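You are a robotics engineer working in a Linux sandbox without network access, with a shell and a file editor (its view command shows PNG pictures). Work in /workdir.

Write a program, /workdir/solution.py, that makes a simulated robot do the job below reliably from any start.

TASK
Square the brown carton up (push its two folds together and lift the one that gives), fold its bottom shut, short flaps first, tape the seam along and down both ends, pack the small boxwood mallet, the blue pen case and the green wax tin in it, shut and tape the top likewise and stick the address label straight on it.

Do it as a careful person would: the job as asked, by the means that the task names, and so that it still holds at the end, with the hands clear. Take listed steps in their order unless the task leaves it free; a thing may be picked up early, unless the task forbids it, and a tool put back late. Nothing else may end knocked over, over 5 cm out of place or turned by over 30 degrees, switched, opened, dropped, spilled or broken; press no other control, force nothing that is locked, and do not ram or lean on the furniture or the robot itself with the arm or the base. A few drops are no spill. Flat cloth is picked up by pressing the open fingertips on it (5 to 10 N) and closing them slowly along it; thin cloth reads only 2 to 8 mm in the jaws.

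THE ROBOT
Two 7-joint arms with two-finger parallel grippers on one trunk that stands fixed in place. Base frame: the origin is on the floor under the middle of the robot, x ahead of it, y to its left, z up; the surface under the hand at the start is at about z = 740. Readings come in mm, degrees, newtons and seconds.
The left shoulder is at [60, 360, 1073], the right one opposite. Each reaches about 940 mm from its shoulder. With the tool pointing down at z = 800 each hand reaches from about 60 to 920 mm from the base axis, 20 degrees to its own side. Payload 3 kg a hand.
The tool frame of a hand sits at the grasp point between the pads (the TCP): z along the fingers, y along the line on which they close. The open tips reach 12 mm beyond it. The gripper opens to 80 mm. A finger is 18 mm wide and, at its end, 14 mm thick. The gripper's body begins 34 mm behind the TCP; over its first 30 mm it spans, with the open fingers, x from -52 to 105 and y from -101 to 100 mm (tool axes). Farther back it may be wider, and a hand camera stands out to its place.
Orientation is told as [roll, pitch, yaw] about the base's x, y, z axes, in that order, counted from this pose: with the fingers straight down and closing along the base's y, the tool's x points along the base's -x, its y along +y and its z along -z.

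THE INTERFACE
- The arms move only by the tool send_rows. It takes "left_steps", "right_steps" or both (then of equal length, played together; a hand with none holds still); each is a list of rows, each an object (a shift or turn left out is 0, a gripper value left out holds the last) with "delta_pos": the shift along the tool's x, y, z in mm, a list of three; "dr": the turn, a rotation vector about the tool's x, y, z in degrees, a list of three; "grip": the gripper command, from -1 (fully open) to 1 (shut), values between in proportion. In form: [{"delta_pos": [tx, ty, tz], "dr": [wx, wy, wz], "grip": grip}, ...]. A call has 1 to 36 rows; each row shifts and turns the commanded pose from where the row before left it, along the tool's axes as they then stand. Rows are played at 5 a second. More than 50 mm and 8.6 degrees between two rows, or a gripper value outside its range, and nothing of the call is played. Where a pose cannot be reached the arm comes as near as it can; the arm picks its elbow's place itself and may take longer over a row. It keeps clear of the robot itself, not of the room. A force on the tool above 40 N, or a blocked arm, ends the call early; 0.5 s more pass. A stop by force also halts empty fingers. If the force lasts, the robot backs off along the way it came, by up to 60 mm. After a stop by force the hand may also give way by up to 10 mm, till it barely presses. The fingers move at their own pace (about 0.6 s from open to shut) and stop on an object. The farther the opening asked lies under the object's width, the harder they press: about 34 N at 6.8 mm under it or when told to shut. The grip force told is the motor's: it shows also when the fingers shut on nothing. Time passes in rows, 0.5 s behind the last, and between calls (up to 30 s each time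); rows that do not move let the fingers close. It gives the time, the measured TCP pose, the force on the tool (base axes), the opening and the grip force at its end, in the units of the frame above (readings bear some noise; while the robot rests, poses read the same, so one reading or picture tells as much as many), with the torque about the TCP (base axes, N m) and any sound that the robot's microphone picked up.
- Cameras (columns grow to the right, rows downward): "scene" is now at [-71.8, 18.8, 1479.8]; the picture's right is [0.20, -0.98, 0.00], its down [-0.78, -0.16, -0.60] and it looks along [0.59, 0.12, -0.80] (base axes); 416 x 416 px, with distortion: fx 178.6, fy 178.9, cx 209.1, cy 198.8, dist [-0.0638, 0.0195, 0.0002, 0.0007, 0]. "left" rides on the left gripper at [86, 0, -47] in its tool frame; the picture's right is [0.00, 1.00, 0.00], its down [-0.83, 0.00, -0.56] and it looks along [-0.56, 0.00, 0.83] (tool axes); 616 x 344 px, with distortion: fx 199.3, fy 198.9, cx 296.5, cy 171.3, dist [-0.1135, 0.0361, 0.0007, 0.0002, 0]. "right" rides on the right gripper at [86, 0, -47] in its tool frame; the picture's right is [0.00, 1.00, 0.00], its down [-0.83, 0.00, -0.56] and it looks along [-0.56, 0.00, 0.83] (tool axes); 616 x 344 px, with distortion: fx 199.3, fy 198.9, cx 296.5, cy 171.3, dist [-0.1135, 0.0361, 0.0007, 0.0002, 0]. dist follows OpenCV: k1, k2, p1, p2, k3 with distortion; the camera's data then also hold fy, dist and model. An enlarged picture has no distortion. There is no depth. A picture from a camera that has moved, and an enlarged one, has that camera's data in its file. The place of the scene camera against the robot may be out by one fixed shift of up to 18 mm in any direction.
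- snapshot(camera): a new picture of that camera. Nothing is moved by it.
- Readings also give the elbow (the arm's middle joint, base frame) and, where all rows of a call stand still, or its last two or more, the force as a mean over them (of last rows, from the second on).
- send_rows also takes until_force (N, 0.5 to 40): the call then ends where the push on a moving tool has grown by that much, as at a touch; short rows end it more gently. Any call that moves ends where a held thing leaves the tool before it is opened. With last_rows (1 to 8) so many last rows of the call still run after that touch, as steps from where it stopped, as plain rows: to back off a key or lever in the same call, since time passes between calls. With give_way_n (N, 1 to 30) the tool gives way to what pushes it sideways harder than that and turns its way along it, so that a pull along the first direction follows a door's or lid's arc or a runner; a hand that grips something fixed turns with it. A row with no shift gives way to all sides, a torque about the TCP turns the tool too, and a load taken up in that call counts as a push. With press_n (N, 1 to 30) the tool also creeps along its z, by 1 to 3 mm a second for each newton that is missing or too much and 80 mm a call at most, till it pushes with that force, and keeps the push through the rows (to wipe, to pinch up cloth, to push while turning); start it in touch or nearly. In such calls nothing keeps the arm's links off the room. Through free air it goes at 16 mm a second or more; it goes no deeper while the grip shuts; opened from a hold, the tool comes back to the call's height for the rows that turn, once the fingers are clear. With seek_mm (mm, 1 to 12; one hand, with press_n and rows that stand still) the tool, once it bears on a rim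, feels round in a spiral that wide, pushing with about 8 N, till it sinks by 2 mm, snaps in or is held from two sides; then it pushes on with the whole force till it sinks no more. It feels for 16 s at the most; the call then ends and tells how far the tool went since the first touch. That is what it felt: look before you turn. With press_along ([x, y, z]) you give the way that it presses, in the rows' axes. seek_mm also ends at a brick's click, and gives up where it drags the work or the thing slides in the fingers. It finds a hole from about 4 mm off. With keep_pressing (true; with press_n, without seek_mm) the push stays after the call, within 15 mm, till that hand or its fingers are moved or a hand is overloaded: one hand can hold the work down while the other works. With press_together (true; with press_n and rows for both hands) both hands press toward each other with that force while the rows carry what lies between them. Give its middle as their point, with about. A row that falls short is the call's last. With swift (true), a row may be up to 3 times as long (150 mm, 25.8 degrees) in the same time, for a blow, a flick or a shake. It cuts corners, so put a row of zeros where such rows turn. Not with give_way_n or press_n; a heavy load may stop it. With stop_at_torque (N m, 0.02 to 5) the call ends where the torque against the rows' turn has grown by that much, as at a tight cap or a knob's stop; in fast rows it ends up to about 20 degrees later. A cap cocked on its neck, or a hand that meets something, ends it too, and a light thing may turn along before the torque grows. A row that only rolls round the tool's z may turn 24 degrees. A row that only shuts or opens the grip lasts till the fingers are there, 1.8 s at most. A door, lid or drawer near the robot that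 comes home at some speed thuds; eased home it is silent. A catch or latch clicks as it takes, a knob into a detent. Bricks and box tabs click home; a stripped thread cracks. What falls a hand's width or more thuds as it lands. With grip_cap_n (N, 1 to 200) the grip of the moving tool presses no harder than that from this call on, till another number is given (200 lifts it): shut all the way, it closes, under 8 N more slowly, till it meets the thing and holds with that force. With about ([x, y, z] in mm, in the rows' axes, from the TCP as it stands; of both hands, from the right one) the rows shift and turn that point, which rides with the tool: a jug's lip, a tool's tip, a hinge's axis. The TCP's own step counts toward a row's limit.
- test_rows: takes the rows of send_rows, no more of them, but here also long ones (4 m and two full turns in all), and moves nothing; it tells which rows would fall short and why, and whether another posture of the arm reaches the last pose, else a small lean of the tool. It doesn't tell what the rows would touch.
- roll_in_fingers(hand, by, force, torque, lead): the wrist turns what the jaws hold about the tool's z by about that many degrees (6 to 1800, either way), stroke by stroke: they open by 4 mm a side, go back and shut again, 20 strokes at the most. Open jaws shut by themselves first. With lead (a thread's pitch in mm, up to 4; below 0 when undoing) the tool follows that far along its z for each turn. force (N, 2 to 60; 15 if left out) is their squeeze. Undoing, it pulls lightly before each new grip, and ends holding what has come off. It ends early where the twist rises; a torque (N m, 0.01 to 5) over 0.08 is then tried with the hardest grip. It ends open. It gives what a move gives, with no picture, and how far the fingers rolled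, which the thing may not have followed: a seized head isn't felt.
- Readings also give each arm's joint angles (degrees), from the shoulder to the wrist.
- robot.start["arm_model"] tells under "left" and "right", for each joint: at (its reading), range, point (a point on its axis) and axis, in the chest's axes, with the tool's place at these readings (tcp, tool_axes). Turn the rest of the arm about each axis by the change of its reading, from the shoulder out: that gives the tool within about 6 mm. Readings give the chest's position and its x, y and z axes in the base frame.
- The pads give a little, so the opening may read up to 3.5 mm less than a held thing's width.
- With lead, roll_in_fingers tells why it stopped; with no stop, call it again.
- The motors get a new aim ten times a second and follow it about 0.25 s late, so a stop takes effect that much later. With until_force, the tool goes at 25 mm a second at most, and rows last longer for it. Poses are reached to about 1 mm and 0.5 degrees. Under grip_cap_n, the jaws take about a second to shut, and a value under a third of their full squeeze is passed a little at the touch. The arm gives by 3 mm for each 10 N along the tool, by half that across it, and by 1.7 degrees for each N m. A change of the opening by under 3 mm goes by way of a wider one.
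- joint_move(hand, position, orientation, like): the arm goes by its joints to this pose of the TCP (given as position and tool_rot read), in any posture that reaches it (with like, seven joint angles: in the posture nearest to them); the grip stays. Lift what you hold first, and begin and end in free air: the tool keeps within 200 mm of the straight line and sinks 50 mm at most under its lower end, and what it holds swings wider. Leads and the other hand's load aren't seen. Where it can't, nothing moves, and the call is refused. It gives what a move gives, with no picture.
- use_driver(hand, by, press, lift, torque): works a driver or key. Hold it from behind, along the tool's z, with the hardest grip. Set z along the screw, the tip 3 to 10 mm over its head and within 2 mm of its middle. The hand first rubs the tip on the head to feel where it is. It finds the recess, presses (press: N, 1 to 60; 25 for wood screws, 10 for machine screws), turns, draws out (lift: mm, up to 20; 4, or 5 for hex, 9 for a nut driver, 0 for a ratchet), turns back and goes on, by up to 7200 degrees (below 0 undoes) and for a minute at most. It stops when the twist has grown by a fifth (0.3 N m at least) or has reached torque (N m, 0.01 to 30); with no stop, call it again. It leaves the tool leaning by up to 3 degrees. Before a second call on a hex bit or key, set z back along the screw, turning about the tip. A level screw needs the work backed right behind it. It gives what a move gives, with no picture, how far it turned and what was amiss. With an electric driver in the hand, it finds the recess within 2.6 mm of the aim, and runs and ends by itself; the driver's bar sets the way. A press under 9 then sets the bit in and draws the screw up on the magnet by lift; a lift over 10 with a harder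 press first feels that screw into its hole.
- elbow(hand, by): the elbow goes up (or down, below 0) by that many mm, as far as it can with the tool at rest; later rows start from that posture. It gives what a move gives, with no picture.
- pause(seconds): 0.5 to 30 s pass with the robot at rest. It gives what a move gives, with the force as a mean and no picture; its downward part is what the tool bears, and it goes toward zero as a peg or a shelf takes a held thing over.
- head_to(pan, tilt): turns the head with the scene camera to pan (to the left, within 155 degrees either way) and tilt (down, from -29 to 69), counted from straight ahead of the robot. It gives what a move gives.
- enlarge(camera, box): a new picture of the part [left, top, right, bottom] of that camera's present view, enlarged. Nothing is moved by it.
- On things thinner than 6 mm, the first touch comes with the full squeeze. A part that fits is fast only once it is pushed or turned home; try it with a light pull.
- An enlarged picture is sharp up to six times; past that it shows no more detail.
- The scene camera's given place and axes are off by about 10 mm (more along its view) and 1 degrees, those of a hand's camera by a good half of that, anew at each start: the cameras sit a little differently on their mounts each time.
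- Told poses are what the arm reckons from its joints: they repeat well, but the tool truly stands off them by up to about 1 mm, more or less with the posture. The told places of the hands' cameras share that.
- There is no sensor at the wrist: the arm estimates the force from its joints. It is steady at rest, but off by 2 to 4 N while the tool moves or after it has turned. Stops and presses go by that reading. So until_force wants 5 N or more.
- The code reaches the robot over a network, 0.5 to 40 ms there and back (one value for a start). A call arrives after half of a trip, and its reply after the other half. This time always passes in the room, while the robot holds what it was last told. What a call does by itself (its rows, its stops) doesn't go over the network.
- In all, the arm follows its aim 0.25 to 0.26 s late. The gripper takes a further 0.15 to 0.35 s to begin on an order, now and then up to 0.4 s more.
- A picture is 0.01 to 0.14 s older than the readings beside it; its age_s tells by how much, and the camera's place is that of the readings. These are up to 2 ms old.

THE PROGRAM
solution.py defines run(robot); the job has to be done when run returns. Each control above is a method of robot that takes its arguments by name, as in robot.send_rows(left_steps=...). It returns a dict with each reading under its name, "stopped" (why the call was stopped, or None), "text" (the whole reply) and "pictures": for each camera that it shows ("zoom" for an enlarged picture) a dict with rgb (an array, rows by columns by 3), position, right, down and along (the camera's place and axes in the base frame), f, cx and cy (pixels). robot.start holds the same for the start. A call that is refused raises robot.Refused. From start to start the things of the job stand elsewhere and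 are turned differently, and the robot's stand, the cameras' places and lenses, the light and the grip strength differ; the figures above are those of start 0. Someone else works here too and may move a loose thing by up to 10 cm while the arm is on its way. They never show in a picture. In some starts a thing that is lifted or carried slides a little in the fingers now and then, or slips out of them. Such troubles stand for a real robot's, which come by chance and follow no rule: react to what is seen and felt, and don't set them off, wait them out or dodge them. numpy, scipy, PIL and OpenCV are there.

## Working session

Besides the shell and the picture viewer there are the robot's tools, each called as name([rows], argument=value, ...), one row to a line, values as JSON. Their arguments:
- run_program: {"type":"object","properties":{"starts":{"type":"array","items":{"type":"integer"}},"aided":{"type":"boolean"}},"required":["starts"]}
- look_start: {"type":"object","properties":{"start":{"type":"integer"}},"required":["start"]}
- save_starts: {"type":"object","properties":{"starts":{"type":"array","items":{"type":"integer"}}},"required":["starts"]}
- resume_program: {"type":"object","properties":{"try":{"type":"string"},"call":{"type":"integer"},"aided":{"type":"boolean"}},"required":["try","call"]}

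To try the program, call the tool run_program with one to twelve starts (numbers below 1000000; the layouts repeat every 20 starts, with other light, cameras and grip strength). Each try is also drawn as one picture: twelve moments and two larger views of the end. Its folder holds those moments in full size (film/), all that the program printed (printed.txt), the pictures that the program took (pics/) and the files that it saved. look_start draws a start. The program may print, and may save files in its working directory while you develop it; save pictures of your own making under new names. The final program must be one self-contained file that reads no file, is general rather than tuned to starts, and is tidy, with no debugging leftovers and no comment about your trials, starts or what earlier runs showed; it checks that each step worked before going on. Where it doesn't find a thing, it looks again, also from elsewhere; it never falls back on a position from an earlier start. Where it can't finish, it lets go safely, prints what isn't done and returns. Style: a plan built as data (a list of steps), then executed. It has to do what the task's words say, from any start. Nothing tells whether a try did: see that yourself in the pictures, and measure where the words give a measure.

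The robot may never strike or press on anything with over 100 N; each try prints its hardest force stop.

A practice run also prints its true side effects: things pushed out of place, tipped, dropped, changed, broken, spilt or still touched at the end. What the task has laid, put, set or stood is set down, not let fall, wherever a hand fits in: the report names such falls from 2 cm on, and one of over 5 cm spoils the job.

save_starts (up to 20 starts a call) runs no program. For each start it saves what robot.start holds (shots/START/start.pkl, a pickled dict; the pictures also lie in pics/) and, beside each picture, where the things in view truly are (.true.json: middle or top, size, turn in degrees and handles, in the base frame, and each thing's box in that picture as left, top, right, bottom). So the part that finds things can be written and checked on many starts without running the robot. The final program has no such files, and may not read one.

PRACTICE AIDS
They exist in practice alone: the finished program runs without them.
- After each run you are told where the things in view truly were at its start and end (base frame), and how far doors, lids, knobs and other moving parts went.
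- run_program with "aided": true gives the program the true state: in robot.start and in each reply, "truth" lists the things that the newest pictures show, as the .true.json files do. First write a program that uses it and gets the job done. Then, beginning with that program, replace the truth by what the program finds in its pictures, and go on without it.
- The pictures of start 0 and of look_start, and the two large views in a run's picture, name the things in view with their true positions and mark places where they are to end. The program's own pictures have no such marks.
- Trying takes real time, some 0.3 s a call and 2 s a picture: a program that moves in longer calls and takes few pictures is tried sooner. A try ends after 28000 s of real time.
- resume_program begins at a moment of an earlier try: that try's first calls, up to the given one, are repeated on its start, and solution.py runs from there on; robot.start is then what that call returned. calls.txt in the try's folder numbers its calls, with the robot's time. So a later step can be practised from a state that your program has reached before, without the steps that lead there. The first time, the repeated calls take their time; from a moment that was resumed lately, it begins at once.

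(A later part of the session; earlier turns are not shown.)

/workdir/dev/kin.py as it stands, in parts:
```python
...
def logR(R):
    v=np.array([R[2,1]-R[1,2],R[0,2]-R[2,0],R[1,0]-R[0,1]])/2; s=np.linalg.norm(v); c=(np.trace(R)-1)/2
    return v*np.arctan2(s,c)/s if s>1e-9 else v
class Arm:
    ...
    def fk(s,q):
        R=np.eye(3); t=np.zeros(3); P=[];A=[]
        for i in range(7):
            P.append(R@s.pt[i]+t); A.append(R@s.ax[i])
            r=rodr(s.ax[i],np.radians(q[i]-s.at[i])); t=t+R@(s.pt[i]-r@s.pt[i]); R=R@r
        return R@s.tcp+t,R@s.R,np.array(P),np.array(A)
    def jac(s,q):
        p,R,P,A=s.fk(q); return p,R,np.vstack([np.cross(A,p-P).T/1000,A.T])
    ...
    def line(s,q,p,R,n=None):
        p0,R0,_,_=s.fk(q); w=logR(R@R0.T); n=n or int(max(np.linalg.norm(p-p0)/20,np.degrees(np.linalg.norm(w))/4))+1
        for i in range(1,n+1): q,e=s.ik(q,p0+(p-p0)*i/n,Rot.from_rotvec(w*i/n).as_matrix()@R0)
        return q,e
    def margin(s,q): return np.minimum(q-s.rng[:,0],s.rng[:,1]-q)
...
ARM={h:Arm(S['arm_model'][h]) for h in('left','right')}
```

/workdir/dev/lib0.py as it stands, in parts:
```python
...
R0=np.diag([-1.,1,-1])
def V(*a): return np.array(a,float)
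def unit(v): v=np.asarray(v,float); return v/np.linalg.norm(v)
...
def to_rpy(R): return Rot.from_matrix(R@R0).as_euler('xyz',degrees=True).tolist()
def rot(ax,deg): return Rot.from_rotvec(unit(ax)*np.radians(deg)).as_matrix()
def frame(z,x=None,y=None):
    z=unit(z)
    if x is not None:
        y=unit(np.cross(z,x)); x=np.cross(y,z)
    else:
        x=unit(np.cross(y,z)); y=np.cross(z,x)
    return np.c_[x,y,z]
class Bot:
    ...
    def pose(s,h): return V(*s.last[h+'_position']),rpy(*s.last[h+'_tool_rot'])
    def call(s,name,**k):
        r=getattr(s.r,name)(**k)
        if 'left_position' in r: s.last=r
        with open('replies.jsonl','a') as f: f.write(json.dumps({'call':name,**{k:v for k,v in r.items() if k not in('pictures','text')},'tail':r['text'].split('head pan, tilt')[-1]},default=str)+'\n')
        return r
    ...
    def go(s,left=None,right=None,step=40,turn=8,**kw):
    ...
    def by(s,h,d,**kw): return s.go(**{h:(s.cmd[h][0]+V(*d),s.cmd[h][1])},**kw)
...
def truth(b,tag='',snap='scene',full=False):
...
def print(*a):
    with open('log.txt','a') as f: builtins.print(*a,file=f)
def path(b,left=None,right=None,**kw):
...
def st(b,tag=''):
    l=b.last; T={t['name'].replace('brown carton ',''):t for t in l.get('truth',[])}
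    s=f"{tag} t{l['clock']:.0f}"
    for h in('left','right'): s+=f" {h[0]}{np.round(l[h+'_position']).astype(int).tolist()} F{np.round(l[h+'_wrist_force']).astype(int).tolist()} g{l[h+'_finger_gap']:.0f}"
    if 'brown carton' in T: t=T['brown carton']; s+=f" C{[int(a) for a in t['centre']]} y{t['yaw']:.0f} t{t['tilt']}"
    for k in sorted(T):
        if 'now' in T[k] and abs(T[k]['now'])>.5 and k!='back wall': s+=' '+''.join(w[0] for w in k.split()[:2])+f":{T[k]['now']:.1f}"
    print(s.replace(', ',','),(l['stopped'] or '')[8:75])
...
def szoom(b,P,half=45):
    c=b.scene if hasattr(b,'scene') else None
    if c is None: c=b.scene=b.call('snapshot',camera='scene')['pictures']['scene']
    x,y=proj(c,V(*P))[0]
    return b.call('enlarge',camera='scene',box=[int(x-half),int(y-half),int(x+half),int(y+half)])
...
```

View /workdir/runs/033_start0/film.png

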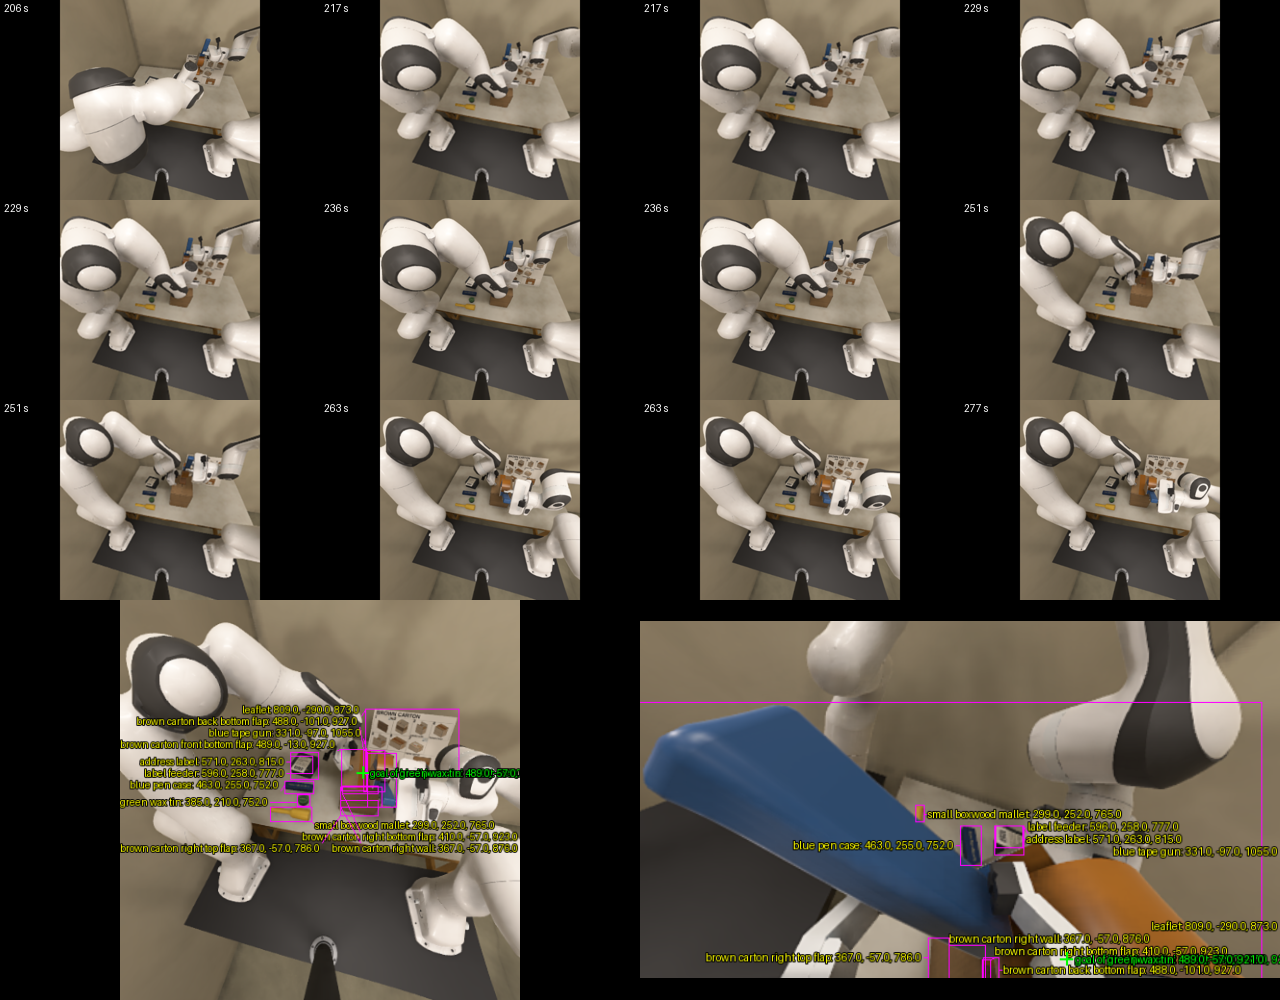

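```bash
cd /workdir; cat > /tmp/a.py <<'E'
import sys; sys.path.insert(0,'dev')
from kin import *
exec(open('dev/lib0.py').read().split('import builtins')[0])
def gunpose(roller,u,w,gu=-62):
    u=unit(u); w=unit(w); v=np.cross(w,u)
    return V(*roller)+u*(gu-141.5)+v*(-17+50.5),np.c_[-u,v,-w]
X,Y,Z=np.eye(3)
def ikfix(A,p,R,j3,sy):
    az=-np.degrees(np.arctan2(p[1]-sy,p[0]-60)); q=np.array([az,0,j3,130,0,60,0.]); p0,R0,_,_=A.fk(q); w=logR(R@R0.T)
    for i in range(1,61):
        f=min(1,i/40); pt=p0+(p-p0)*f; Rt=Rot.from_rotvec(w*f).as_matrix()@R0
        pc,Rc,J=A.jac(q); J[:,2]=0; e=np.r_[(pt-pc)/1000,logR(Rt@Rc.T)]
        q+=np.degrees(J.T@np.linalg.solve(J@J.T+1e-5*np.eye(6),e))
    return q
A=ARM['right']
for C,psi in(((500,-30),-20),((430,30),-20),((430,-20),-25),((560,-60),-20),((650,-60),-20)):
  for top in(927,846):
   for j3 in(-30,0,30):
    Q=rot(Z,psi)
    def G(x,z,p): return gunpose(V(*C,top)+Q@V(x,0,z),Q@rot(Y,p)@X,-Q@Y)
    q=ikfix(A,*G(150,-40,80),j3,-360); m=A.margin(q); q0=q
    for g in((130,10,80),(60,10,80),(-121,10,45),(-131,0,40),(-131,-75,36),(-135,-75,65),(-170,-75,65),(-170,30,65)):
        q,e=A.line(q,*G(*g)); m=np.minimum(m,A.margin(q))
    print(C,psi,top,j3,q0.round().astype(int),q.round().astype(int),'margin',m.round().astype(int))
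E
python3 /tmp/a.py
```

```text
(500, -30) -20 927 -30 [ 42  11 -30 125 117  71  32] [ 76 -35 -18 156 164  32 -22] margin [29 30 74 10  0 64 83]
(500, -30) -20 927 0 [ 13  10   0 125 114  67  30] [ 77 -35 -18 156 164  32 -22] margin [29 31 73 10  0 65 84]
(500, -30) -20 927 30 [-16  11  30 124 112  63  29] [ 77 -35 -19 156 164  32 -22] margin [29 30 74 10  0 65 84]
(500, -30) -20 846 -30 [ 41  21 -30 126 122  79  26] [100 -33 -47 161 164  44 -37] margin [ 8 52 54 10  0 77 91]
(500, -30) -20 846 0 [ 12  19   0 125 117  71  22] [101 -34 -49 161 164  43 -39] margin [ 6 55 54 10  0 76 93]
(500, -30) -20 846 30 [-16  22  30 124 112  63  19] [101 -34 -48 161 164  43 -38] margin [ 6 57 53 10  0 76 95]
(430, 30) -20 927 -30 [ 52   3 -30 134 124  63  26] [ -2 -96  78 157 163  50  79] margin [107   3  79  14   0  67  40]
(430, 30) -20 927 0 [ 23   3   0 133 124  62  25] [ -1 -93  78 157 163  49  76] margin [137   6  79  14   0  67  43]
(430, 30) -20 927 30 [ -7   3  30 133 123  61  25] [ -2 -97  79 157 163  50  79] margin [152   1  76  14   0  66  40]
(430, 30) -20 846 -30 [ 51  14 -30 134 129  73  20] [ 140  -98 -106  161  162   51 -117] margin [10  0 48 13  1 76 72]
(430, 30) -20 846 0 [ 22  12   0 134 126  68  17] [ 140  -99 -106  161  162   51 -117] margin [12  0 47 13  0 75 66]
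(430, 30) -20 846 30 [ -8  14  30 133 124  63  13] [ 140  -98 -106  161  162   51 -117] margin [12  0 47 13  0 76 67]
(430, -20) -25 927 -30 [ 47  -3 -30 140 123  62  24] [  2 -97  78 160 161  44  80] margin [113   2  74   9   0  59  39]
(430, -20) -25 927 0 [ 17  -3   0 140 123  63  24] [  2 -99  79 160 160  45  82] margin [142   0  73   9   1  59  37]
(430, -20) -25 927 30 [-14  -3  30 140 124  65  25] [  2 -99  79 161 160  45  82] margin [148   0  72   9   1  59  36]
(430, -20) -25 846 -30 [ 45   9 -30 141 128  73  17] [ 133  -97 -105  166  164   55 -118] margin [13  2 45  8  0 80 71]
(430, -20) -25 846 0 [ 15   8   0 140 126  70  15] [ 133  -99 -106  166  164   55 -120] margin [15  0 44  8  0 79 68]
(430, -20) -25 846 30 [-14   9  30 140 124  67  13] [ 133  -97 -105  166  164   55 -118] margin [13  2 45  8  0 80 71]
(560, -60) -20 927 -30 [ 36  20 -30 115 115  76  37] [ 53 -32  -5 156 145  39   1] margin [111  67 134   8   4  72  79]
(560, -60) -20 927 0 [  8  18   0 114 110  69  35] [ 26 -35  21 158 144  47  14] margin [137  64 133   8   2  80  80]
(560, -60) -20 927 30 [-18  20  30 114 104  62  33] [ 20 -37  27 159 144  50  18] margin [144  58 111   8   1  83  82]
(560, -60) -20 846 -30 [ 35  29 -30 115 120  82  31] [ 56 -22 -11 161 149  52  -9] margin [103  70 133   9   3  85  86]
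(560, -60) -20 846 0 [  8  26   0 114 112  72  27] [ 26 -24  21 162 150  58   1] margin [135  73 141   8   4  91  89]
(560, -60) -20 846 30 [-19  29  30 113 104  62  24] [ -3 -35  52 164 154  66  16] margin [143  64 103   8   1  95  91]
(650, -60) -20 927 -30 [ 31  35 -30  94 118  78  46] [ 53 -20 -15 146 134  45   6] margin [109  64 133  19  16  78  71]
(650, -60) -20 927 0 [  8  32   0  93 107  68  42] [ 21 -20  15 148 135  52  13] margin [141  67 145  19  16  85  74]
(650, -60) -20 927 30 [-16  35  30  93  95  57  40] [-10 -28  44 149 137  61  23] margin [145  64 109  18  15  89  76]
(650, -60) -20 846 -30 [ 31  43 -30  94 123  82  40] [ 55 -10 -20 150 138  56  -2] margin [105  56 133  20  13  89  77]
(650, -60) -20 846 0 [  7  39   0  93 109  70  35] [ 20 -10  15 151 139  60   2] margin [140  60 148  19  17  93  82]
(650, -60) -20 846 30 [-16  43  30  92  95  57  33] [-17 -17  52 152 142  66   9] margin [144  56 112  19  17  89  84]
```

```bash
cd /workdir; cat >> dev/kin.py <<'E'
def ikfix(A,p,R,j3=0):
    sy=A.pt[0][1]
    az=-np.degrees(np.arctan2(p[1]-sy,p[0]-60)); q=np.array([az,0,j3,130,0,60,0.]); p0,R0,_,_=A.fk(q); w=logR(R@R0.T)
    for i in range(1,41):
        f=min(1,i/30); pt=p0+(p-p0)*f; Rt=Rot.from_rotvec(w*f).as_matrix()@R0
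        pc,Rc,J=A.jac(q); J[:,2]=0; e=np.r_[(pt-pc)/1000,logR(Rt@Rc.T)]
        q+=np.degrees(J.T@np.linalg.solve(J@J.T+1e-5*np.eye(6),e))
    return q
E
cat > /tmp/a.py <<'E'
import sys; sys.path.insert(0,'dev')
from kin import *
exec(open('dev/lib0.py').read().split('import builtins')[0])
def gunpose(roller,u,w,gu,beta):
    u=unit(u); w=unit(w); v=np.cross(w,u)
    return V(*roller)+u*(gu-141.5)+v*(-17+50.5),rot(v,-beta)@np.c_[-u,v,-w]
X,Y,Z=np.eye(3)
A=ARM['right']
for gu,beta in((-62,0),(-90,15),(-120,30),(-125,45)):
 for psi in(-40,-20,-10,0,15,30,45,60):
  o=f'gu{gu} b{beta} psi{psi:4d} '
  for C in((430,30),(480,0),(500,-50),(580,-60)):
   M=np.ones(7)*999;E=0
   for top in(927,846):
    Q=rot(Z,psi)
    def G(x,z,p): return gunpose(V(*C,top)+Q@V(x,0,z),Q@rot(Y,p)@X,-Q@Y,gu,beta)
    q=ikfix(A,*G(150,-40,80)); m=A.margin(q)
    for g in((130,10,80),(60,10,80),(-121,10,60),(-131,0,55),(-131,-25,42),(-131,-75,40),(-135,-75,65),(-155,-75,65),(-155,30,75)):
        q,e=A.line(q,*G(*g),n=6); m=np.minimum(m,A.margin(q)); E=max(E,e)
    M=np.minimum(M,m)
   k=np.argmin(M[:6]); o+=f' | J{k+1}:{M[k]:3.0f} J4:{M[3]:3.0f} e{E:3.0f}'
  print(o,flush=True)
E
python3 /tmp/a.py
```

```text
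gu-62 b0 psi -40  | J2:  0 J4: 20 e 70 | J5:  0 J4: 21 e101 | J5:  0 J4: 17 e 91 | J2:  0 J4: 26 e114
gu-62 b0 psi -20  | J5:  0 J4: 13 e125 | J5:  0 J4: 12 e 53 | J5:  0 J4:  5 e 27 | J5:  7 J4: 10 e  0
gu-62 b0 psi -10  | J5:  0 J4:  7 e 41 | J5:  0 J4:  3 e  0 | J4:  0 J4:  0 e  0 | J4:  5 J4:  5 e  0
gu-62 b0 psi   0  | J4:  0 J4:  0 e  0 | J4:  0 J4:  0 e  0 | J4:  0 J4:  0 e  0 | J4:  4 J4:  4 e  0
gu-62 b0 psi  15  | J4:  0 J4:  0 e  4 | J4:  0 J4:  0 e 19 | J4:  0 J4:  0 e 14 | J4: 12 J4: 12 e  0
gu-62 b0 psi  30  | J4:  1 J4:  1 e  0 | J4:  9 J4:  9 e  0 | J4: 13 J4: 13 e  0 | J4: 27 J4: 27 e  0
gu-62 b0 psi  45  | J4: 17 J4: 17 e  0 | J4: 26 J4: 26 e  0 | J4: 30 J4: 30 e  0 | J4:  3 J4:  3 e  4
gu-62 b0 psi  60  | J4: 35 J4: 35 e  0 | J2: 33 J4: 41 e  0 | J2: 34 J4: 42 e  0 | J5:-10022 J4:-2107 e1605
gu-90 b15 psi -40  | J5:  0 J4: 33 e  0 | J5:  0 J4: 35 e  0 | J5:  0 J4: 25 e 11 | J5:  0 J4: 29 e 36
gu-90 b15 psi -20  | J2:  0 J4: 16 e 42 | J5:  0 J4: 14 e 67 | J5:  0 J4:  8 e 75 | J5:  0 J4: 11 e 97
gu-90 b15 psi -10  | J5:  0 J4:  8 e 75 | J5:  0 J4:  5 e 96 | J4:  0 J4:  0 e 33 | J4:  4 J4:  4 e  0
gu-90 b15 psi   0  | J5:  0 J4:  0 e 48 | J4:  0 J4:  0 e  0 | J4:  0 J4:  0 e  2 | J4:  0 J4:  0 e  0
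gu-90 b15 psi  15  | J4:  0 J4:  0 e  0 | J4:  0 J4:  0 e 15 | J2:  0 J4:  0 e 90 | J4:  0 J4:  0 e  2
gu-90 b15 psi  30  | J4:  0 J4:  0 e 70 | J4:  0 J4:  0 e 23 | J4:  0 J4:  0 e  0 | J4: 15 J4: 15 e  0
gu-90 b15 psi  45  | J4:  5 J4:  5 e  0 | J4: 14 J4: 14 e  0 | J4: 20 J4: 20 e  0 | J4:  2 J4:  2 e326
gu-90 b15 psi  60  | J4: 25 J4: 25 e  0 | J4: 35 J4: 35 e  0 | J4: 41 J4: 41 e  0 | J4:-34 J4:-34 e215
gu-120 b30 psi -40  | J5:  0 J4: 34 e169 | J5:  0 J4: 39 e106 | J5:  0 J4: 33 e  8 | J5:  0 J4: 42 e  0
gu-120 b30 psi -20  | J5:  0 J4: 28 e  0 | J5:  0 J4: 23 e  0 | J5:  1 J4: 14 e  0 | J5:  0 J4: 15 e  0
gu-120 b30 psi -10  | J5:  0 J4: 15 e  0 | J5:  0 J4: 10 e  0 | J4:  0 J4:  0 e  0 | J5:  0 J4:  5 e 24
gu-120 b30 psi   0  | J5:  1 J4:  2 e  0 | J4:  0 J4:  0 e 16 | J4:  0 J4:  0 e 55 | J4:  0 J4:  0 e  0
gu-120 b30 psi  15  | J4:  0 J4:  0 e 54 | J4:  0 J4:  0 e 37 | J4:  0 J4:  0 e 94 | J5:  0 J4:  1 e103
gu-120 b30 psi  30  | J5:  0 J4:  0 e153 | J4:  0 J4:  0 e101 | J4:  0 J4:  0 e 40 | J4:  3 J4:  3 e  0
gu-120 b30 psi  45  | J4:  0 J4:  0 e  7 | J4:  2 J4:  2 e  0 | J4:  9 J4:  9 e  0 | J4: 23 J4: 23 e  0
gu-120 b30 psi  60  | J4: 14 J4: 14 e  0 | J4: 24 J4: 24 e  0 | J4: 30 J4: 30 e  0 | J4:-13 J4:-13 e262
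gu-125 b45 psi -40  | J6:  1 J4: 33 e314 | J6:  0 J4: 34 e245 | J6:  2 J4: 32 e197 | J2:  1 J4: 36 e135
gu-125 b45 psi -20  | J2:  0 J4: 26 e 74 | J6:  6 J4: 18 e 19 | J6:  3 J4: 10 e 15 | J6:  1 J4: 13 e 54
gu-125 b45 psi -10  | J2:  5 J4: 14 e  6 | J6:  1 J4:  7 e 43 | J6:  0 J4:  0 e 59 | J5:  0 J4:  1 e 25
gu-125 b45 psi   0  | J4:  1 J4:  1 e 56 | J4:  0 J4:  0 e 27 | J4:  0 J4:  0 e  0 | J5:  0 J4:  1 e  0
gu-125 b45 psi  15  | J6:  0 J4:  0 e 64 | J4:  0 J4:  0 e 87 | J4:  0 J4:  0 e124 | J4:  0 J4:  0 e135
gu-125 b45 psi  30  | J4:  0 J4:  0 e143 | J5:  0 J4:  0 e121 | J4:  0 J4:  0 e 97 | J4:  0 J4:  0 e 44
gu-125 b45 psi  45  | J4:  0 J4:  0 e 68 | J4:  0 J4:  0 e 16 | J4:  0 J4:  0 e  0 | J4: 13 J4: 13 e  0
gu-125 b45 psi  60  | J4:  3 J4:  3 e  0 | J4: 14 J4: 14 e  0 | J4: 21 J4: 21 e  0 | J4: 22 J4: 22 e 17
```

```bash
cd /workdir; cat >> dev/kin.py <<'E'
def manifold(A,q,step=6,n=45):
    p,R,_,_=A.fk(q); out=[]
    for sg in(1,-1):
        c=q.copy(); prev=None; L=[]
        for i in range(n):
            _,_,J=A.jac(c); v=np.linalg.svd(J)[2][-1]
            v=v*sg if prev is None else v*np.sign(v@prev)
            prev=v; c=c+v*step
            for k in range(2):
                pc,Rc,J=A.jac(c); c=c+np.degrees(np.linalg.pinv(J)@np.r_[(p-pc)/1000,logR(R@Rc.T)])
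            L.append(c)
        out=L[::-1]+[q] if sg==1 else out+L
    return out
E
cat > /tmp/a.py <<'E'
import sys; sys.path.insert(0,'dev')
from kin import *
exec(open('dev/lib0.py').read().split('import builtins')[0])
def gunpose(roller,u,w,gu,beta):
    u=unit(u); w=unit(w); v=np.cross(w,u)
    return V(*roller)+u*(gu-141.5)+v*(-17+50.5),rot(v,-beta)@np.c_[-u,v,-w]
X,Y,Z=np.eye(3)
A=ARM['right']
gu,beta=-55,0
for C,psi in(((450,30),0),((450,30),15),((490,-56),0),((490,0),0),((490,0),15),((520,-30),10),((520,-30),20)):
   for top in(927,846):
    Q=rot(Z,psi)
    def G(x,z,p): return gunpose(V(*C,top)+Q@V(x,0,z),Q@rot(Y,p)@X,-Q@Y,gu,beta)
    res=[]
    for q in manifold(A,ikfix(A,*G(150,-40,80)))[::5]:
        if A.margin(q).min()<5: continue
        m=A.margin(q); q0=q; E=0; el=[A.fk(q)[2][3]]
        for g in((130,10,80),(60,10,80),(-121,10,60),(-131,0,55),(-131,-25,42),(-131,-75,40),(-135,-75,65),(-155,-75,65)):
            q,e=A.line(q,*G(*g),n=6); m=np.minimum(m,A.margin(q)); E=max(E,e); el.append(A.fk(q)[2][3])
        res.append((m.min()-E,q0,q,m,el))
    r=max(res,key=lambda r:r[0])
    print(C,psi,top,round(r[0]),*[a.round().astype(int) for a in r[1:4]],r[4][0].round(),r[4][-3].round(),flush=True)
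E
python3 /tmp/a.py
```

```text
(450, 30) 0 927 2 [-42  48  77 116  74  39  35] [-80  34 128 166 132  46 -19] [81 51 25  2 22 60 80] [ 297. -463. 1273.] [ 136. -438. 1381.]
(450, 30) 0 846 5 [-39  59  73 115  69  35  29] [-51  36  90 164 127  52 -35] [100  40  56   5  28  62  88] [ 330. -475. 1215.] [ 254. -392. 1334.]
(450, 30) 15 927 -10 [ 57  33 -43 104 110 100  43] [105 -67 -73 169  80  22   5] [57 26 83  0 54 49 73] [ 228. -204. 1306.] [ 227. -620. 1177.]
(450, 30) 15 846 1 [-24  52  59 104  63  55  38] [-67  24  94 165  97  64 -13] [78 47 47  1 64 82 79] [ 341. -408. 1232.] [ 212. -424. 1355.]
(490, -56) 0 927 0 [ 48  25 -43 113 108  95  40] [104 -88 -77 165 113  -2 -36] [57  5 83  0 46 26 76] [ 228. -256. 1333.] [ 191. -643. 1170.]
(490, -56) 0 846 0 [-39  46  59 112  72  54  32] [-75  68  88 168  97  22 -29] [64 31 38  0 56 55 85] [ 304. -467. 1262.] [ 235. -608. 1193.]
(490, 0) 0 927 3 [-43  52  76 111  64  40  42] [-79  43 117 165 119  39 -17] [81 43 36  3 36 54 74] [ 307. -478. 1250.] [ 161. -491. 1354.]
(490, 0) 0 846 7 [-40  62  72 111  59  37  36] [-59  55  87 161 114  35 -37] [97 35 60  7 41 52 80] [ 334. -488. 1197.] [ 284. -501. 1264.]
(490, 0) 15 927 -1 [-15  38  42  97  73  71  45] [ 58 -22 -36 166  91  74   7] [105  57 116   0  58  69  72] [ 308. -370. 1286.] [  71. -436. 1390.]
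(490, 0) 15 846 3 [ 50  46 -41  97 113 107  40] [ 76   0 -55 163  96  88  -8] [ 87  53 109   3  51  72  78] [ 277. -189. 1248.] [ 146. -284. 1379.]
(520, -30) 10 927 1 [ 47  38 -42  97 111 104  46] [ 64 -25 -45 165  91  69   6] [ 99  60 116   1  53  75  71] [ 267. -222. 1284.] [  78. -456. 1384.]
(520, -30) 10 846 4 [ 45  46 -41  96 114 106  40] [ 72   1 -54 162  98  88  -8] [ 91  53 110   4  50  73  77] [ 290. -205. 1246.] [ 151. -288. 1378.]
(520, -30) 20 927 8 [-15  45  42  87  65  77  50] [-41 -17  50 158  86 107   6] [122  54 113   8  73  62  67] [ 331. -375. 1255.] [  71. -287. 1391.]
(520, -30) 20 846 10 [ 54  62 -58  87 128 123  48] [ 95  44 -83 156  99 133  -6] [54 37 62 10 36 42 70] [ 292. -158. 1182.] [ 126. -106. 1267.]
```

```bash
cd /workdir; cat dev/lib0.py > solution.py; cat >> solution.py <<'E'
def run(robot):
    b=Bot(robot); Z=V(0,0,1); Y=V(0,1,0); X=V(1,0,0); W=-Y
    C=V(489.5,-56.5,927)
    def G(x,z,pitch,y=0): return gunpose(C+V(x,y,z),rot(W,-pitch)@X,W)
    def s(t): l=b.last; print(t,l['right_position'],'F',l['right_wrist_force'],'T',l['right_wrist_torque'],'FL',l['left_wrist_force'],[t['centre'] for t in l['truth'] if t['name'] in('brown carton','blue tape gun')],(l['stopped'] or '')[:20])
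    truth(b); b.cmd['right']=G(66,11,90)
    b.by('left',(-10,0,30),step=5); b.by('left',(-20,0,50)); st(b)
    RL=rot(np.cross(Z,Y),35)@frame(-Z,x=Y)
    p=C+V(20,62,1.75)-RL@V(9,0,12)
    b.call('joint_move',hand='left',position=(p+V(-30,50,60)).tolist(),orientation=to_rpy(RL),like=[0,-2,24,142,58,39,-112]); b.cmd['left']=b.pose('left'); st(b); J(b)
    b.go(left=(p+Z*10,RL,-1)); b.go(left=(p-Z*6,RL),step=3); st(b)
    for x,pi in((40,80),(-40,75),(-120,70)):
        b.go(right=G(x,10,pi),step=10,turn=2); s(x)
    J(b)
    for a in(20,45,70,90):
        t=np.radians(a); path(b,right=[G(-121-10*np.sin(t),10*np.cos(t),70)]*4); s(a)
    def A(l,pi,sl=50):
        t=np.radians(sl); return G(-123-l*np.cos(t)-12*np.sin(t),2-l*np.sin(t)+12*np.cos(t),pi)
    for l in(20,40,60,80):
        b.go(right=A(l,70),step=5); s(l)
    J(b); szoom(b,C+V(-150,0,-30),40)
    for pi in range(80,141,10):
        b.go(right=A(80,pi),turn=2); s(pi)
        if pi in(100,120,140): szoom(b,C+V(-150,0,-30),40)
    b.go(right=A(100,140),step=5); s('off'); szoom(b,C+V(-150,0,-30),40)
    b.by('right',(-10,0,80),step=10); s('off'); szoom(b,C+V(-150,0,-30),40)
    b.by('right',(0,-100,0),step=10); s('off'); szoom(b,C+V(-150,0,-30),40)
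E
```

```text
(no output)
```

resume_program(try="031_start0", call=116, aided=true)

```text
start 0: the program ran to its end; ended at 280 s after 35 calls; force stops 6, the hardest at 49 N; side effects: order box front bottom is still touched; order gun is still touched; picture: runs/034_start0/film.png
truly, at the start (base frame, mm): brown carton middle [410.0, -5.0, 742.0], turned -90.0 degrees; small boxwood mallet middle [299.0, 252.0, 765.0], turned 0.0 degrees; brown carton inside top [365.0, -5.0, 828.0], turned -90.0 degrees; blue pen case middle [463.0, 255.0, 752.0], turned -88.0 degrees; green wax tin middle [385.0, 210.0, 752.0], turned -90.0 degrees; address label middle [570.0, 235.0, 815.0], turned -90.0 degrees; brown carton left wall middle [410.0, 30.0, 749.0], turned to 2.0 degrees (shut 90.0, open 0.0); brown carton left bottom flap middle [320.0, 30.0, 749.0], turned to 0.0 degrees (shut 90.0, open 0.0); brown carton left top flap middle [500.0, 30.0, 749.0], turned to 0.0 degrees (shut 90.0, open 0.0); brown carton front bottom flap middle [316.0, -5.0, 742.0], turned to 0.0 degrees (shut 90.0, open 0.0); brown carton front top flap middle [504.0, -5.0, 742.0], turned to 0.0 degrees (shut 90.0, open 0.0); brown carton back wall middle [410.0, -175.0, 752.0], turned to 178.0 degrees (shut 90.0, open 0.0); label feeder middle [596.0, 235.0, 777.0], turned -90.0 degrees; brown carton back bottom flap middle [316.0, -175.0, 752.0], turned to 0.0 degrees (shut 90.0, open 0.0); brown carton back top flap middle [504.0, -175.0, 752.0], turned to 0.0 degrees (shut 90.0, open 0.0)
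truly, at the end (base frame, mm): brown carton middle [489.0, 31.0, 876.0], turned -180.0 degrees; small boxwood mallet middle [299.0, 252.0, 765.0], turned 0.0 degrees; brown carton inside top [489.0, -56.0, 921.0], turned -180.0 degrees; blue pen case middle [463.0, 255.0, 752.0], turned -88.0 degrees; green wax tin middle [385.0, 210.0, 752.0], turned -90.0 degrees; address label middle [571.0, 263.0, 815.0], turned -101.0 degrees; brown carton front bottom flap middle [489.0, -12.0, 927.0], turned to 90.3 degrees (shut 90.0, open 0.0); blue tape gun middle [410.0, -150.0, 1099.0], turned -178.0 degrees; brown carton left bottom flap middle [568.0, -56.0, 923.0], turned to 90.0 degrees (shut 90.0, open 0.0); brown carton back bottom flap middle [488.0, -100.0, 927.0], turned to 90.2 degrees (shut 90.0, open 0.0); brown carton right bottom flap middle [410.0, -56.0, 923.0], turned to 90.0 degrees (shut 90.0, open 0.0); brown carton left wall middle [611.0, -56.0, 876.0], turned to 89.7 degrees (shut 90.0, open 0.0); brown carton front top flap middle [489.0, 30.0, 783.0], turned to 0.5 degrees (shut 90.0, open 0.0); brown carton back wall middle [488.0, -143.0, 876.0], turned to 90.3 degrees (shut 90.0, open 0.0); brown carton right wall middle [367.0, -56.0, 876.0], turned to 89.7 degrees (shut 90.0, open 0.0); brown carton back top flap middle [488.0, -142.0, 783.0], turned to 1.3 degrees (shut 90.0, open 0.0)
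truly, parts that move: brown carton left wall turns from 90 (shut) to 0 (open) degrees: 2 at the start, 2 to 89.7 on the way, 89.7 at the end; brown carton left bottom flap turns from 90 (shut) to 0 (open) degrees: 0 at the start, 0 to 90 on the way, 90 at the end; brown carton left top flap turns from 90 (shut) to 0 (open) degrees: 0 at the start, 0 to 0 on the way, 0 at the end; brown carton front bottom flap turns from 90 (shut) to 0 (open) degrees: 0 at the start, 0 to 90.3 on the way, 90.3 at the end; brown carton front top flap turns from 90 (shut) to 0 (open) degrees: 0 at the start, 0 to 0.8 on the way, 0.5 at the end; brown carton back wall turns from 90 (shut) to 0 (open) degrees: 178 at the start, 90.3 to 178 on the way, 90.3 at the end; brown carton back bottom flap turns from 90 (shut) to 0 (open) degrees: 0 at the start, 0 to 90.3 on the way, 90.2 at the end; brown carton back top flap turns from 90 (shut) to 0 (open) degrees: 0 at the start, 0 to 1.4 on the way, 1.3 at the end
```

```bash
cd /workdir; dev/out 4
```

```text
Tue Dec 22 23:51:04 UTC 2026
 C[490, 30, 876] y-180 t90 bb:90.3 bw:90.3 fb:90.3 rb:90 rt:0 rw:89.7 
   RESYNC left 9.3 0.2
 t239 l[411,-60,1015] F[1,0,1] g60 r[589,-56,1142] F[3,1,3] g22 C[489,30,876] y-180 t90 bb:90.3 fb:90.3 rb:90 rw:89.7 
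 t244 l[480,55,1004] F[3,-2,-1] g60 r[589,-56,1142] F[3,2,4] g22 C[489,30,876] y-180 t90 bb:90.2 fb:90.2 rb:90 rw:89.7 
       q l[-2,-5,32,139,55,40,-101] e[102,317,1394] r[-12,8,25,122,95,78,50] e[182,-351,1376]
 t246 l[510,5,944] F[1,0,12] g80 r[589,-56,1142] F[4,1,3] g22 C[489,30,876] y-180 t90 bb:90.2 fb:90.2 rb:90 rw:89.7 
   NOTE heard: rip
40 [527.2, -56.1, 1145.3] F [3.6, 0.9, 6.8] T [0.09, 0.61, 0.39] FL [-0.1, -0.3, 13.2] [[489, 30, 876], [555, -55, 1089]] 
   NOTE heard: rip, rip
-40 [428.7, -55.7, 1144.5] F [3.2, 1.1, 8.8] T [0.02, 0.38, 0.47] FL [0.8, -0.2, 13.7] [[489, 30, 876], [461, -55, 1090]] 
   NOTE heard: rip, rip
-120 [331.2, -56.7, 1141.7] F [4.5, 1.8, 8] T [0.14, 0.22, 0.51] FL [1.9, -0.8, 13.1] [[489, 30, 876], [369, -56, 1091]] 
       q l[2,12,34,131,52,28,-101] e[191,310,1368] r[-2,-41,24,167,113,86,33] e[-91,-321,1360]
20 [326.7, -56.4, 1139.9] F [2.9, 0.9, 0.2] T [0.05, 0.71, 0.44] FL [1, -0.2, 13] [[489, 30, 876], [364, -55, 1088]] 
45 [323.3, -56.1, 1137.2] F [2, 0.9, 0.5] T [0.02, 0.73, 0.35] FL [1.4, -0.7, 12.5] [[489, 30, 876], [360, -55, 1085]] 
70 [320.1, -56.1, 1134.2] F [1.4, 1.1, 3.5] T [0.04, 1.01, 0.43] FL [1.1, -1.1, 12.5] [[489, 30, 876], [357, -55, 1082]] 
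90 [319.5, -55.9, 1130.4] F [0.3, 1.8, 2.8] T [-0.01, 1.34, 0.43] FL [1.4, -0.8, 12.4] [[489, 30, 876], [356, -55, 1078]] 
20 [306.2, -56.5, 1124.2] F [3.3, 1.5, 1.6] T [-0.02, 0.85, 0.48] FL [2.2, -1.4, 11.5] [[489, 30, 876], [343, -55, 1073]] 
40 [293.1, -56, 1109.4] F [2.7, 1.5, 0.6] T [0.05, 0.71, 0.39] FL [-1.8, 0.6, 12.6] [[489, 30, 876], [330, -55, 1058]] 
60 [280.2, -56.4, 1093.9] F [3.7, 0.7, -0.3] T [0.04, 0.77, 0.63] FL [0.2, 0.8, 13] [[489, 30, 876], [317, -56, 1043]] 
80 [266.8, -56.1, 1078.3] F [2.9, 2.1, -0.3] T [0.03, 0.74, 0.53] FL [-0.1, 0.2, 13.3] [[489, 30, 876], [304, -56, 1028]] 
       q l[2,12,34,131,52,28,-101] e[191,310,1368] r[81,-57,-48,174,106,32,4] e[84,-603,1290]
80 [303.2, -56.4, 1081.8] F [2.2, 1.5, -0.6] T [0.07, 0.74, 0.39] FL [-0.2, -0.7, 12.3] [[489, 30, 876], [331, -56, 1026]] 
90 [337.3, -55.3, 1082.7] F [-4.7, 1.6, 12.8] T [-0.23, 1.39, 0.4] FL [2.2, 0.1, 11.6] [[489, 30, 876], [355, -55, 1023]] 
100 [368.2, -53.1, 1085.9] F [0.7, 0.3, 10] T [-0.07, 1.08, 0.5] FL [1.2, 0.3, 0.7] [[489, 31, 876], [374, -53, 1025]] stopped in row 6 (ri
110 [387.1, -52.8, 1086.4] F [2.2, 0.4, 12.1] T [0.02, 1, 0.49] FL [3.9, -0.3, 0] [[489, 31, 876], [388, -52, 1025]] stopped in row 4 (ri
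120 [401.7, -51.7, 1083.1] F [2, 2.3, 8.1] T [0.24, 0.97, 0.47] FL [3.4, -0.8, -0.2] [[489, 31, 876], [397, -51, 1023]] stopped in row 4 (ri
130 [416.4, -51.8, 1080.7] F [2, -0.4, 12] T [-0.12, 1.02, 0.33] FL [1.4, -1.5, -0.3] [[489, 31, 876], [408, -51, 1021]] stopped in row 4 (ri
140 [426.1, -50.7, 1078.4] F [3.6, 0.1, 6.2] T [-0.15, 0.68, 0.56] FL [3.3, -1.2, 0.1] [[489, 31, 876], [415, -50, 1020]] stopped in row 3 (ri
off [433.7, -50, 1077] F [3.5, 0.5, 5.3] T [0.01, 0.53, 0.44] FL [3.6, -1.1, 0.3] [[489, 31, 876], [420, -50, 1020]] stopped in row 4 (ri
   NOTE heard: snap
off [424.7, -50.7, 1156.8] F [3, -0.2, 0.7] T [0, 0.62, 0.59] FL [4.6, -2.3, -0.1] [[489, 31, 876], [411, -50, 1100]] 
off [423.9, -150.4, 1156.5] F [3.5, 1.5, 0.5] T [-0.09, 0.63, 0.48] FL [3.1, -1.4, 1.2] [[489, 31, 876], [410, -150, 1099]] 
151 280.4 s enlarge
```

View /workdir/view/m.png

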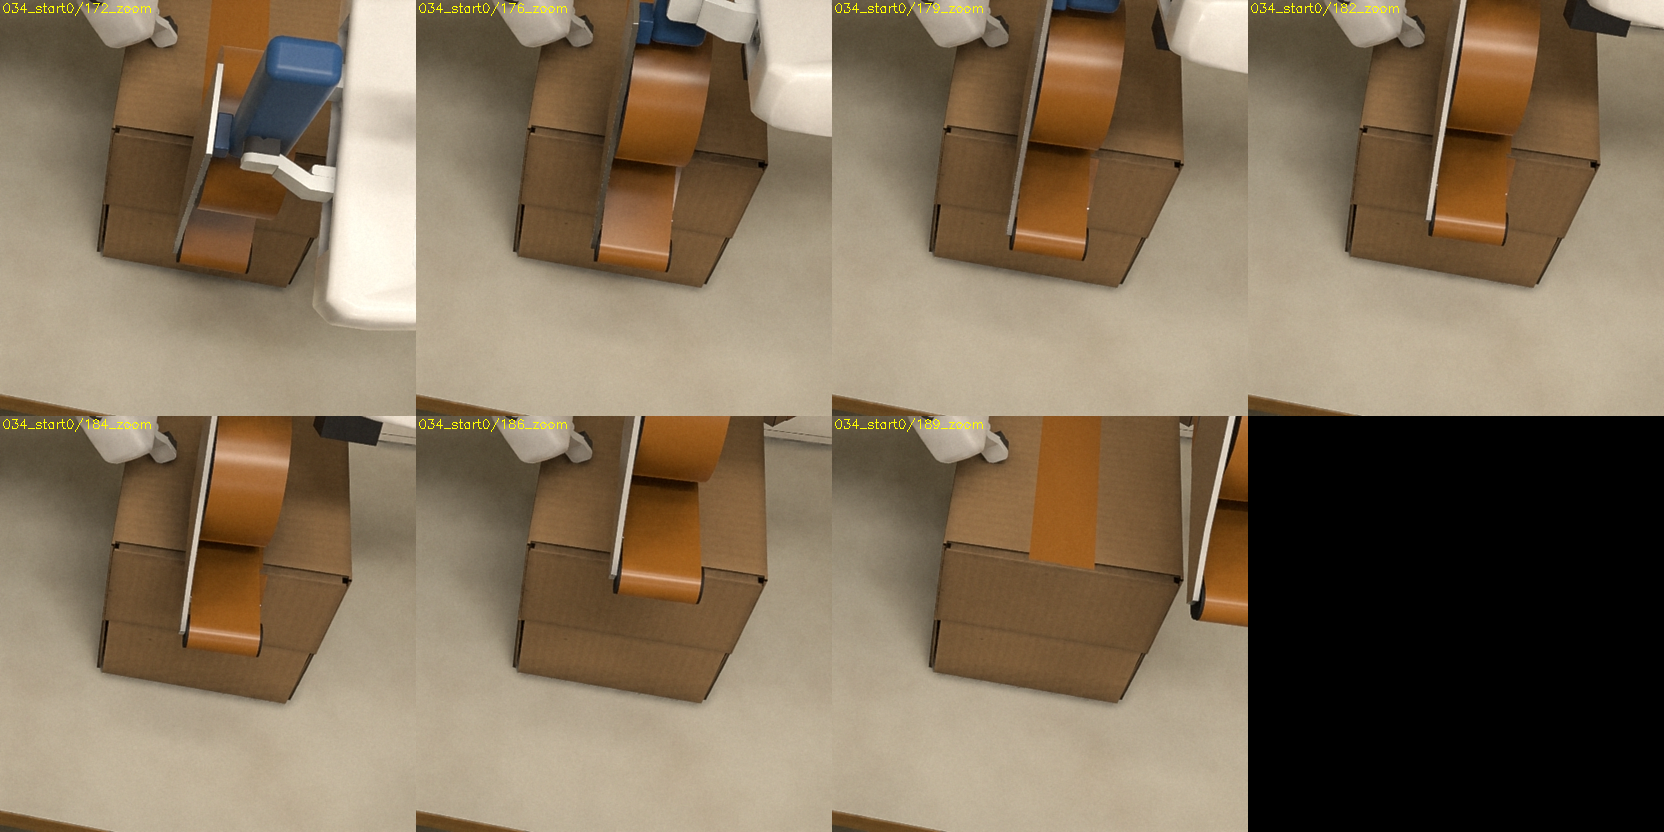

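```bash
cd /workdir
cat > /tmp/a.py <<'E'
import sys; sys.path.insert(0,'dev')
from kin import *
exec(open('dev/lib0.py').read().split('import builtins')[0])
def gunpose(roller,u,w,gu,beta):
    u=unit(u); w=unit(w); v=np.cross(w,u)
    return V(*roller)+u*(gu-141.5)+v*(-17+50.5),rot(v,-beta)@np.c_[-u,v,-w]
X,Y,Z=np.eye(3)
A=ARM['right']
for gu,beta in((-42,0),(-42,-10)):
 for psi in(0,8):
  for C in((490,-56),(500,55),(460,30),(520,-35),(545,30),(560,-40),(620,-60)):
   o=f'gu{gu} b{beta} psi{psi:2d} {C}'
   for top in(927,846):
    Q=rot(Z,psi); E=0
    def G(x,z,p): return gunpose(V(*C,top)+Q@V(x,0,z),Q@rot(Y,p)@X,-Q@Y,gu,beta)
    q=ikfix(A,*G(150,-45,80)); m=A.margin(q)
    for g in((130,10,80),(60,10,80),(-121,10,45),(-131,0,43),(-131,-45,42),(-135,-45,65),(-155,-45,65)):
        q,e=A.line(q,*G(*g),n=8); m=np.minimum(m,A.margin(q)); E=max(E,e)
        if g[2]==42: qq=q
    o+=f' | {m.round().astype(int)} e{E:.0f} el{A.fk(qq)[2][3].round()}'
   print(o,flush=True)
E
python3 /tmp/a.py
```

```text
gu-42 b0 psi 0 (490, -56) | [62 17 93  0 52 37 79] e0 el[ 166. -637. 1210.] | [58 38 71  0 57 61 87] e0 el[ 212. -591. 1246.]
gu-42 b0 psi 0 (500, 55) | [127  71 147   9  25  96  78] e0 el[  37. -347. 1399.] | [128  63 149  10  26 101  86] e0 el[ 126. -290. 1385.]
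gu-42 b0 psi 0 (460, 30) | [125  64 143   1  20  95  81] e0 el[ -11. -375. 1391.] | [126  69 147   2  21  98  89] e0 el[  98. -304. 1392.]
gu-42 b0 psi 0 (520, -35) | [136  63 152   0  43  98  77] e0 el[   3. -380. 1394.] | [142  64 154   1  43  95  85] e0 el[ 117. -323. 1392.]
gu-42 b0 psi 0 (545, 30) | [134  66 151  11  35 101  75] e0 el[  55. -342. 1399.] | [135  58 153  12  36  99  82] e0 el[ 144. -297. 1382.]
gu-42 b0 psi 0 (560, -40) | [144  66 155   6  49  98  74] e0 el[  33. -356. 1398.] | [145  59 156   7  49  95  82] e0 el[ 140. -322. 1387.]
gu-42 b0 psi 0 (620, -60) | [150  56 159  14  57  96  69] e0 el[  82. -347. 1399.] | [151  49 159  15  57  94  76] e0 el[ 172. -327. 1378.]
gu-42 b0 psi 8 (490, -56) | [ 87  54 105   0  71  85  77] e35 el[  92. -533. 1348.] | [70 64 80  0 71 89 85] e30 el[ 154. -510. 1348.]
gu-42 b0 psi 8 (500, 55) | [131  66 153   7  43 100  74] e0 el[  40. -354. 1399.] | [133  59 154   9  43  97  82] e0 el[ 134. -301. 1386.]
gu-42 b0 psi 8 (460, 30) | [111  62 150   0  43  98  78] e0 el[  32. -420. 1393.] | [132  65 153   1  40  95  86] e0 el[ 106. -315. 1393.]
gu-42 b0 psi 8 (520, -35) | [146  66 160   1  62  93  75] e0 el[  13. -368. 1396.] | [147  60 160   3  62  92  82] e0 el[ 131. -333. 1391.]
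gu-42 b0 psi 8 (545, 30) | [138  61 157  11  52  97  71] e0 el[  63. -347. 1399.] | [139  53 157  12  52  95  78] e0 el[ 154. -308. 1381.]
gu-42 b0 psi 8 (560, -40) | [149  61 161   8  66  92  71] e0 el[  52. -358. 1399.] | [150  54 161   9  66  91  78] e0 el[ 154. -333. 1384.]
gu-42 b0 psi 8 (620, -60) | [154  50 163  17  72  90  65] e0 el[ 103. -352. 1397.] | [154  43 163  19  72  90  72] e0 el[ 187. -338. 1373.]
gu-42 b-10 psi 0 (490, -56) | [67 21 89  0 60 50 83] e7 el[ 158. -612. 1256.] | [114  64 136   0  56  83  90] e0 el[ 147. -313. 1384.]
gu-42 b-10 psi 0 (500, 55) | [131  67 151  11  35  95  82] e0 el[  76. -327. 1398.] | [131  59 152  12  37  90  89] e0 el[ 164. -276. 1371.]
gu-42 b-10 psi 0 (460, 30) | [129  71 147   3  32  93  85] e0 el[  34. -349. 1398.] | [131  65 150   5  34  88  92] e0 el[ 143. -286. 1380.]
gu-42 b-10 psi 0 (520, -35) | [144  68 155   3  51  89  81] e0 el[  52. -349. 1399.] | [145  59 157   6  54  85  88] e0 el[ 167. -314. 1378.]
gu-42 b-10 psi 0 (545, 30) | [137  62 154  13  44  94  79] e0 el[  96. -326. 1396.] | [138  54 155  15  45  89  85] e0 el[ 182. -287. 1367.]
gu-42 b-10 psi 0 (560, -40) | [148  62 157   9  55  88  78] e0 el[  85. -343. 1398.] | [148  54 158  12  57  85  84] e0 el[ 185. -317. 1372.]
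gu-42 b-10 psi 0 (620, -60) | [152  52 160  18  61  86  72] e0 el[ 128. -341. 1392.] | [152  44 161  20  63  84  78] e0 el[ 211. -324. 1360.]
gu-42 b-10 psi 8 (490, -56) | [133  69 145   0  66  82  80] e3 el[  48. -396. 1397.] | [152  60 162   3  67  80  87] e0 el[ 165. -334. 1381.]
gu-42 b-10 psi 8 (500, 55) | [135  62 156  10  50  91  78] e0 el[  85. -333. 1397.] | [135  54 157  13  52  87  85] e0 el[ 174. -287. 1370.]
gu-42 b-10 psi 8 (460, 30) | [135  69 154   2  49  89  81] e0 el[  44. -353. 1399.] | [136  61 156   5  52  85  89] e0 el[ 155. -298. 1379.]
gu-42 b-10 psi 8 (520, -35) | [149  63 161   6  65  83  77] e0 el[  73. -352. 1399.] | [149  55 162   9  65  81  84] e0 el[ 180. -325. 1375.]
gu-42 b-10 psi 8 (545, 30) | [141  57 159  14  57  88  74] e0 el[ 109. -332. 1395.] | [141  48 160  17  59  85  81] e0 el[ 193. -298. 1365.]
gu-42 b-10 psi 8 (560, -40) | [152  57 162  12  65  81  74] e0 el[ 106. -348. 1396.] | [151  49 163  15  66  81  80] e0 el[ 198. -327. 1367.]
gu-42 b-10 psi 8 (620, -60) | [155  46 163  22  66  79  67] e0 el[ 149. -347. 1387.] | [154  37 163  24  67  79  73] e0 el[ 225. -334. 1354.]
```

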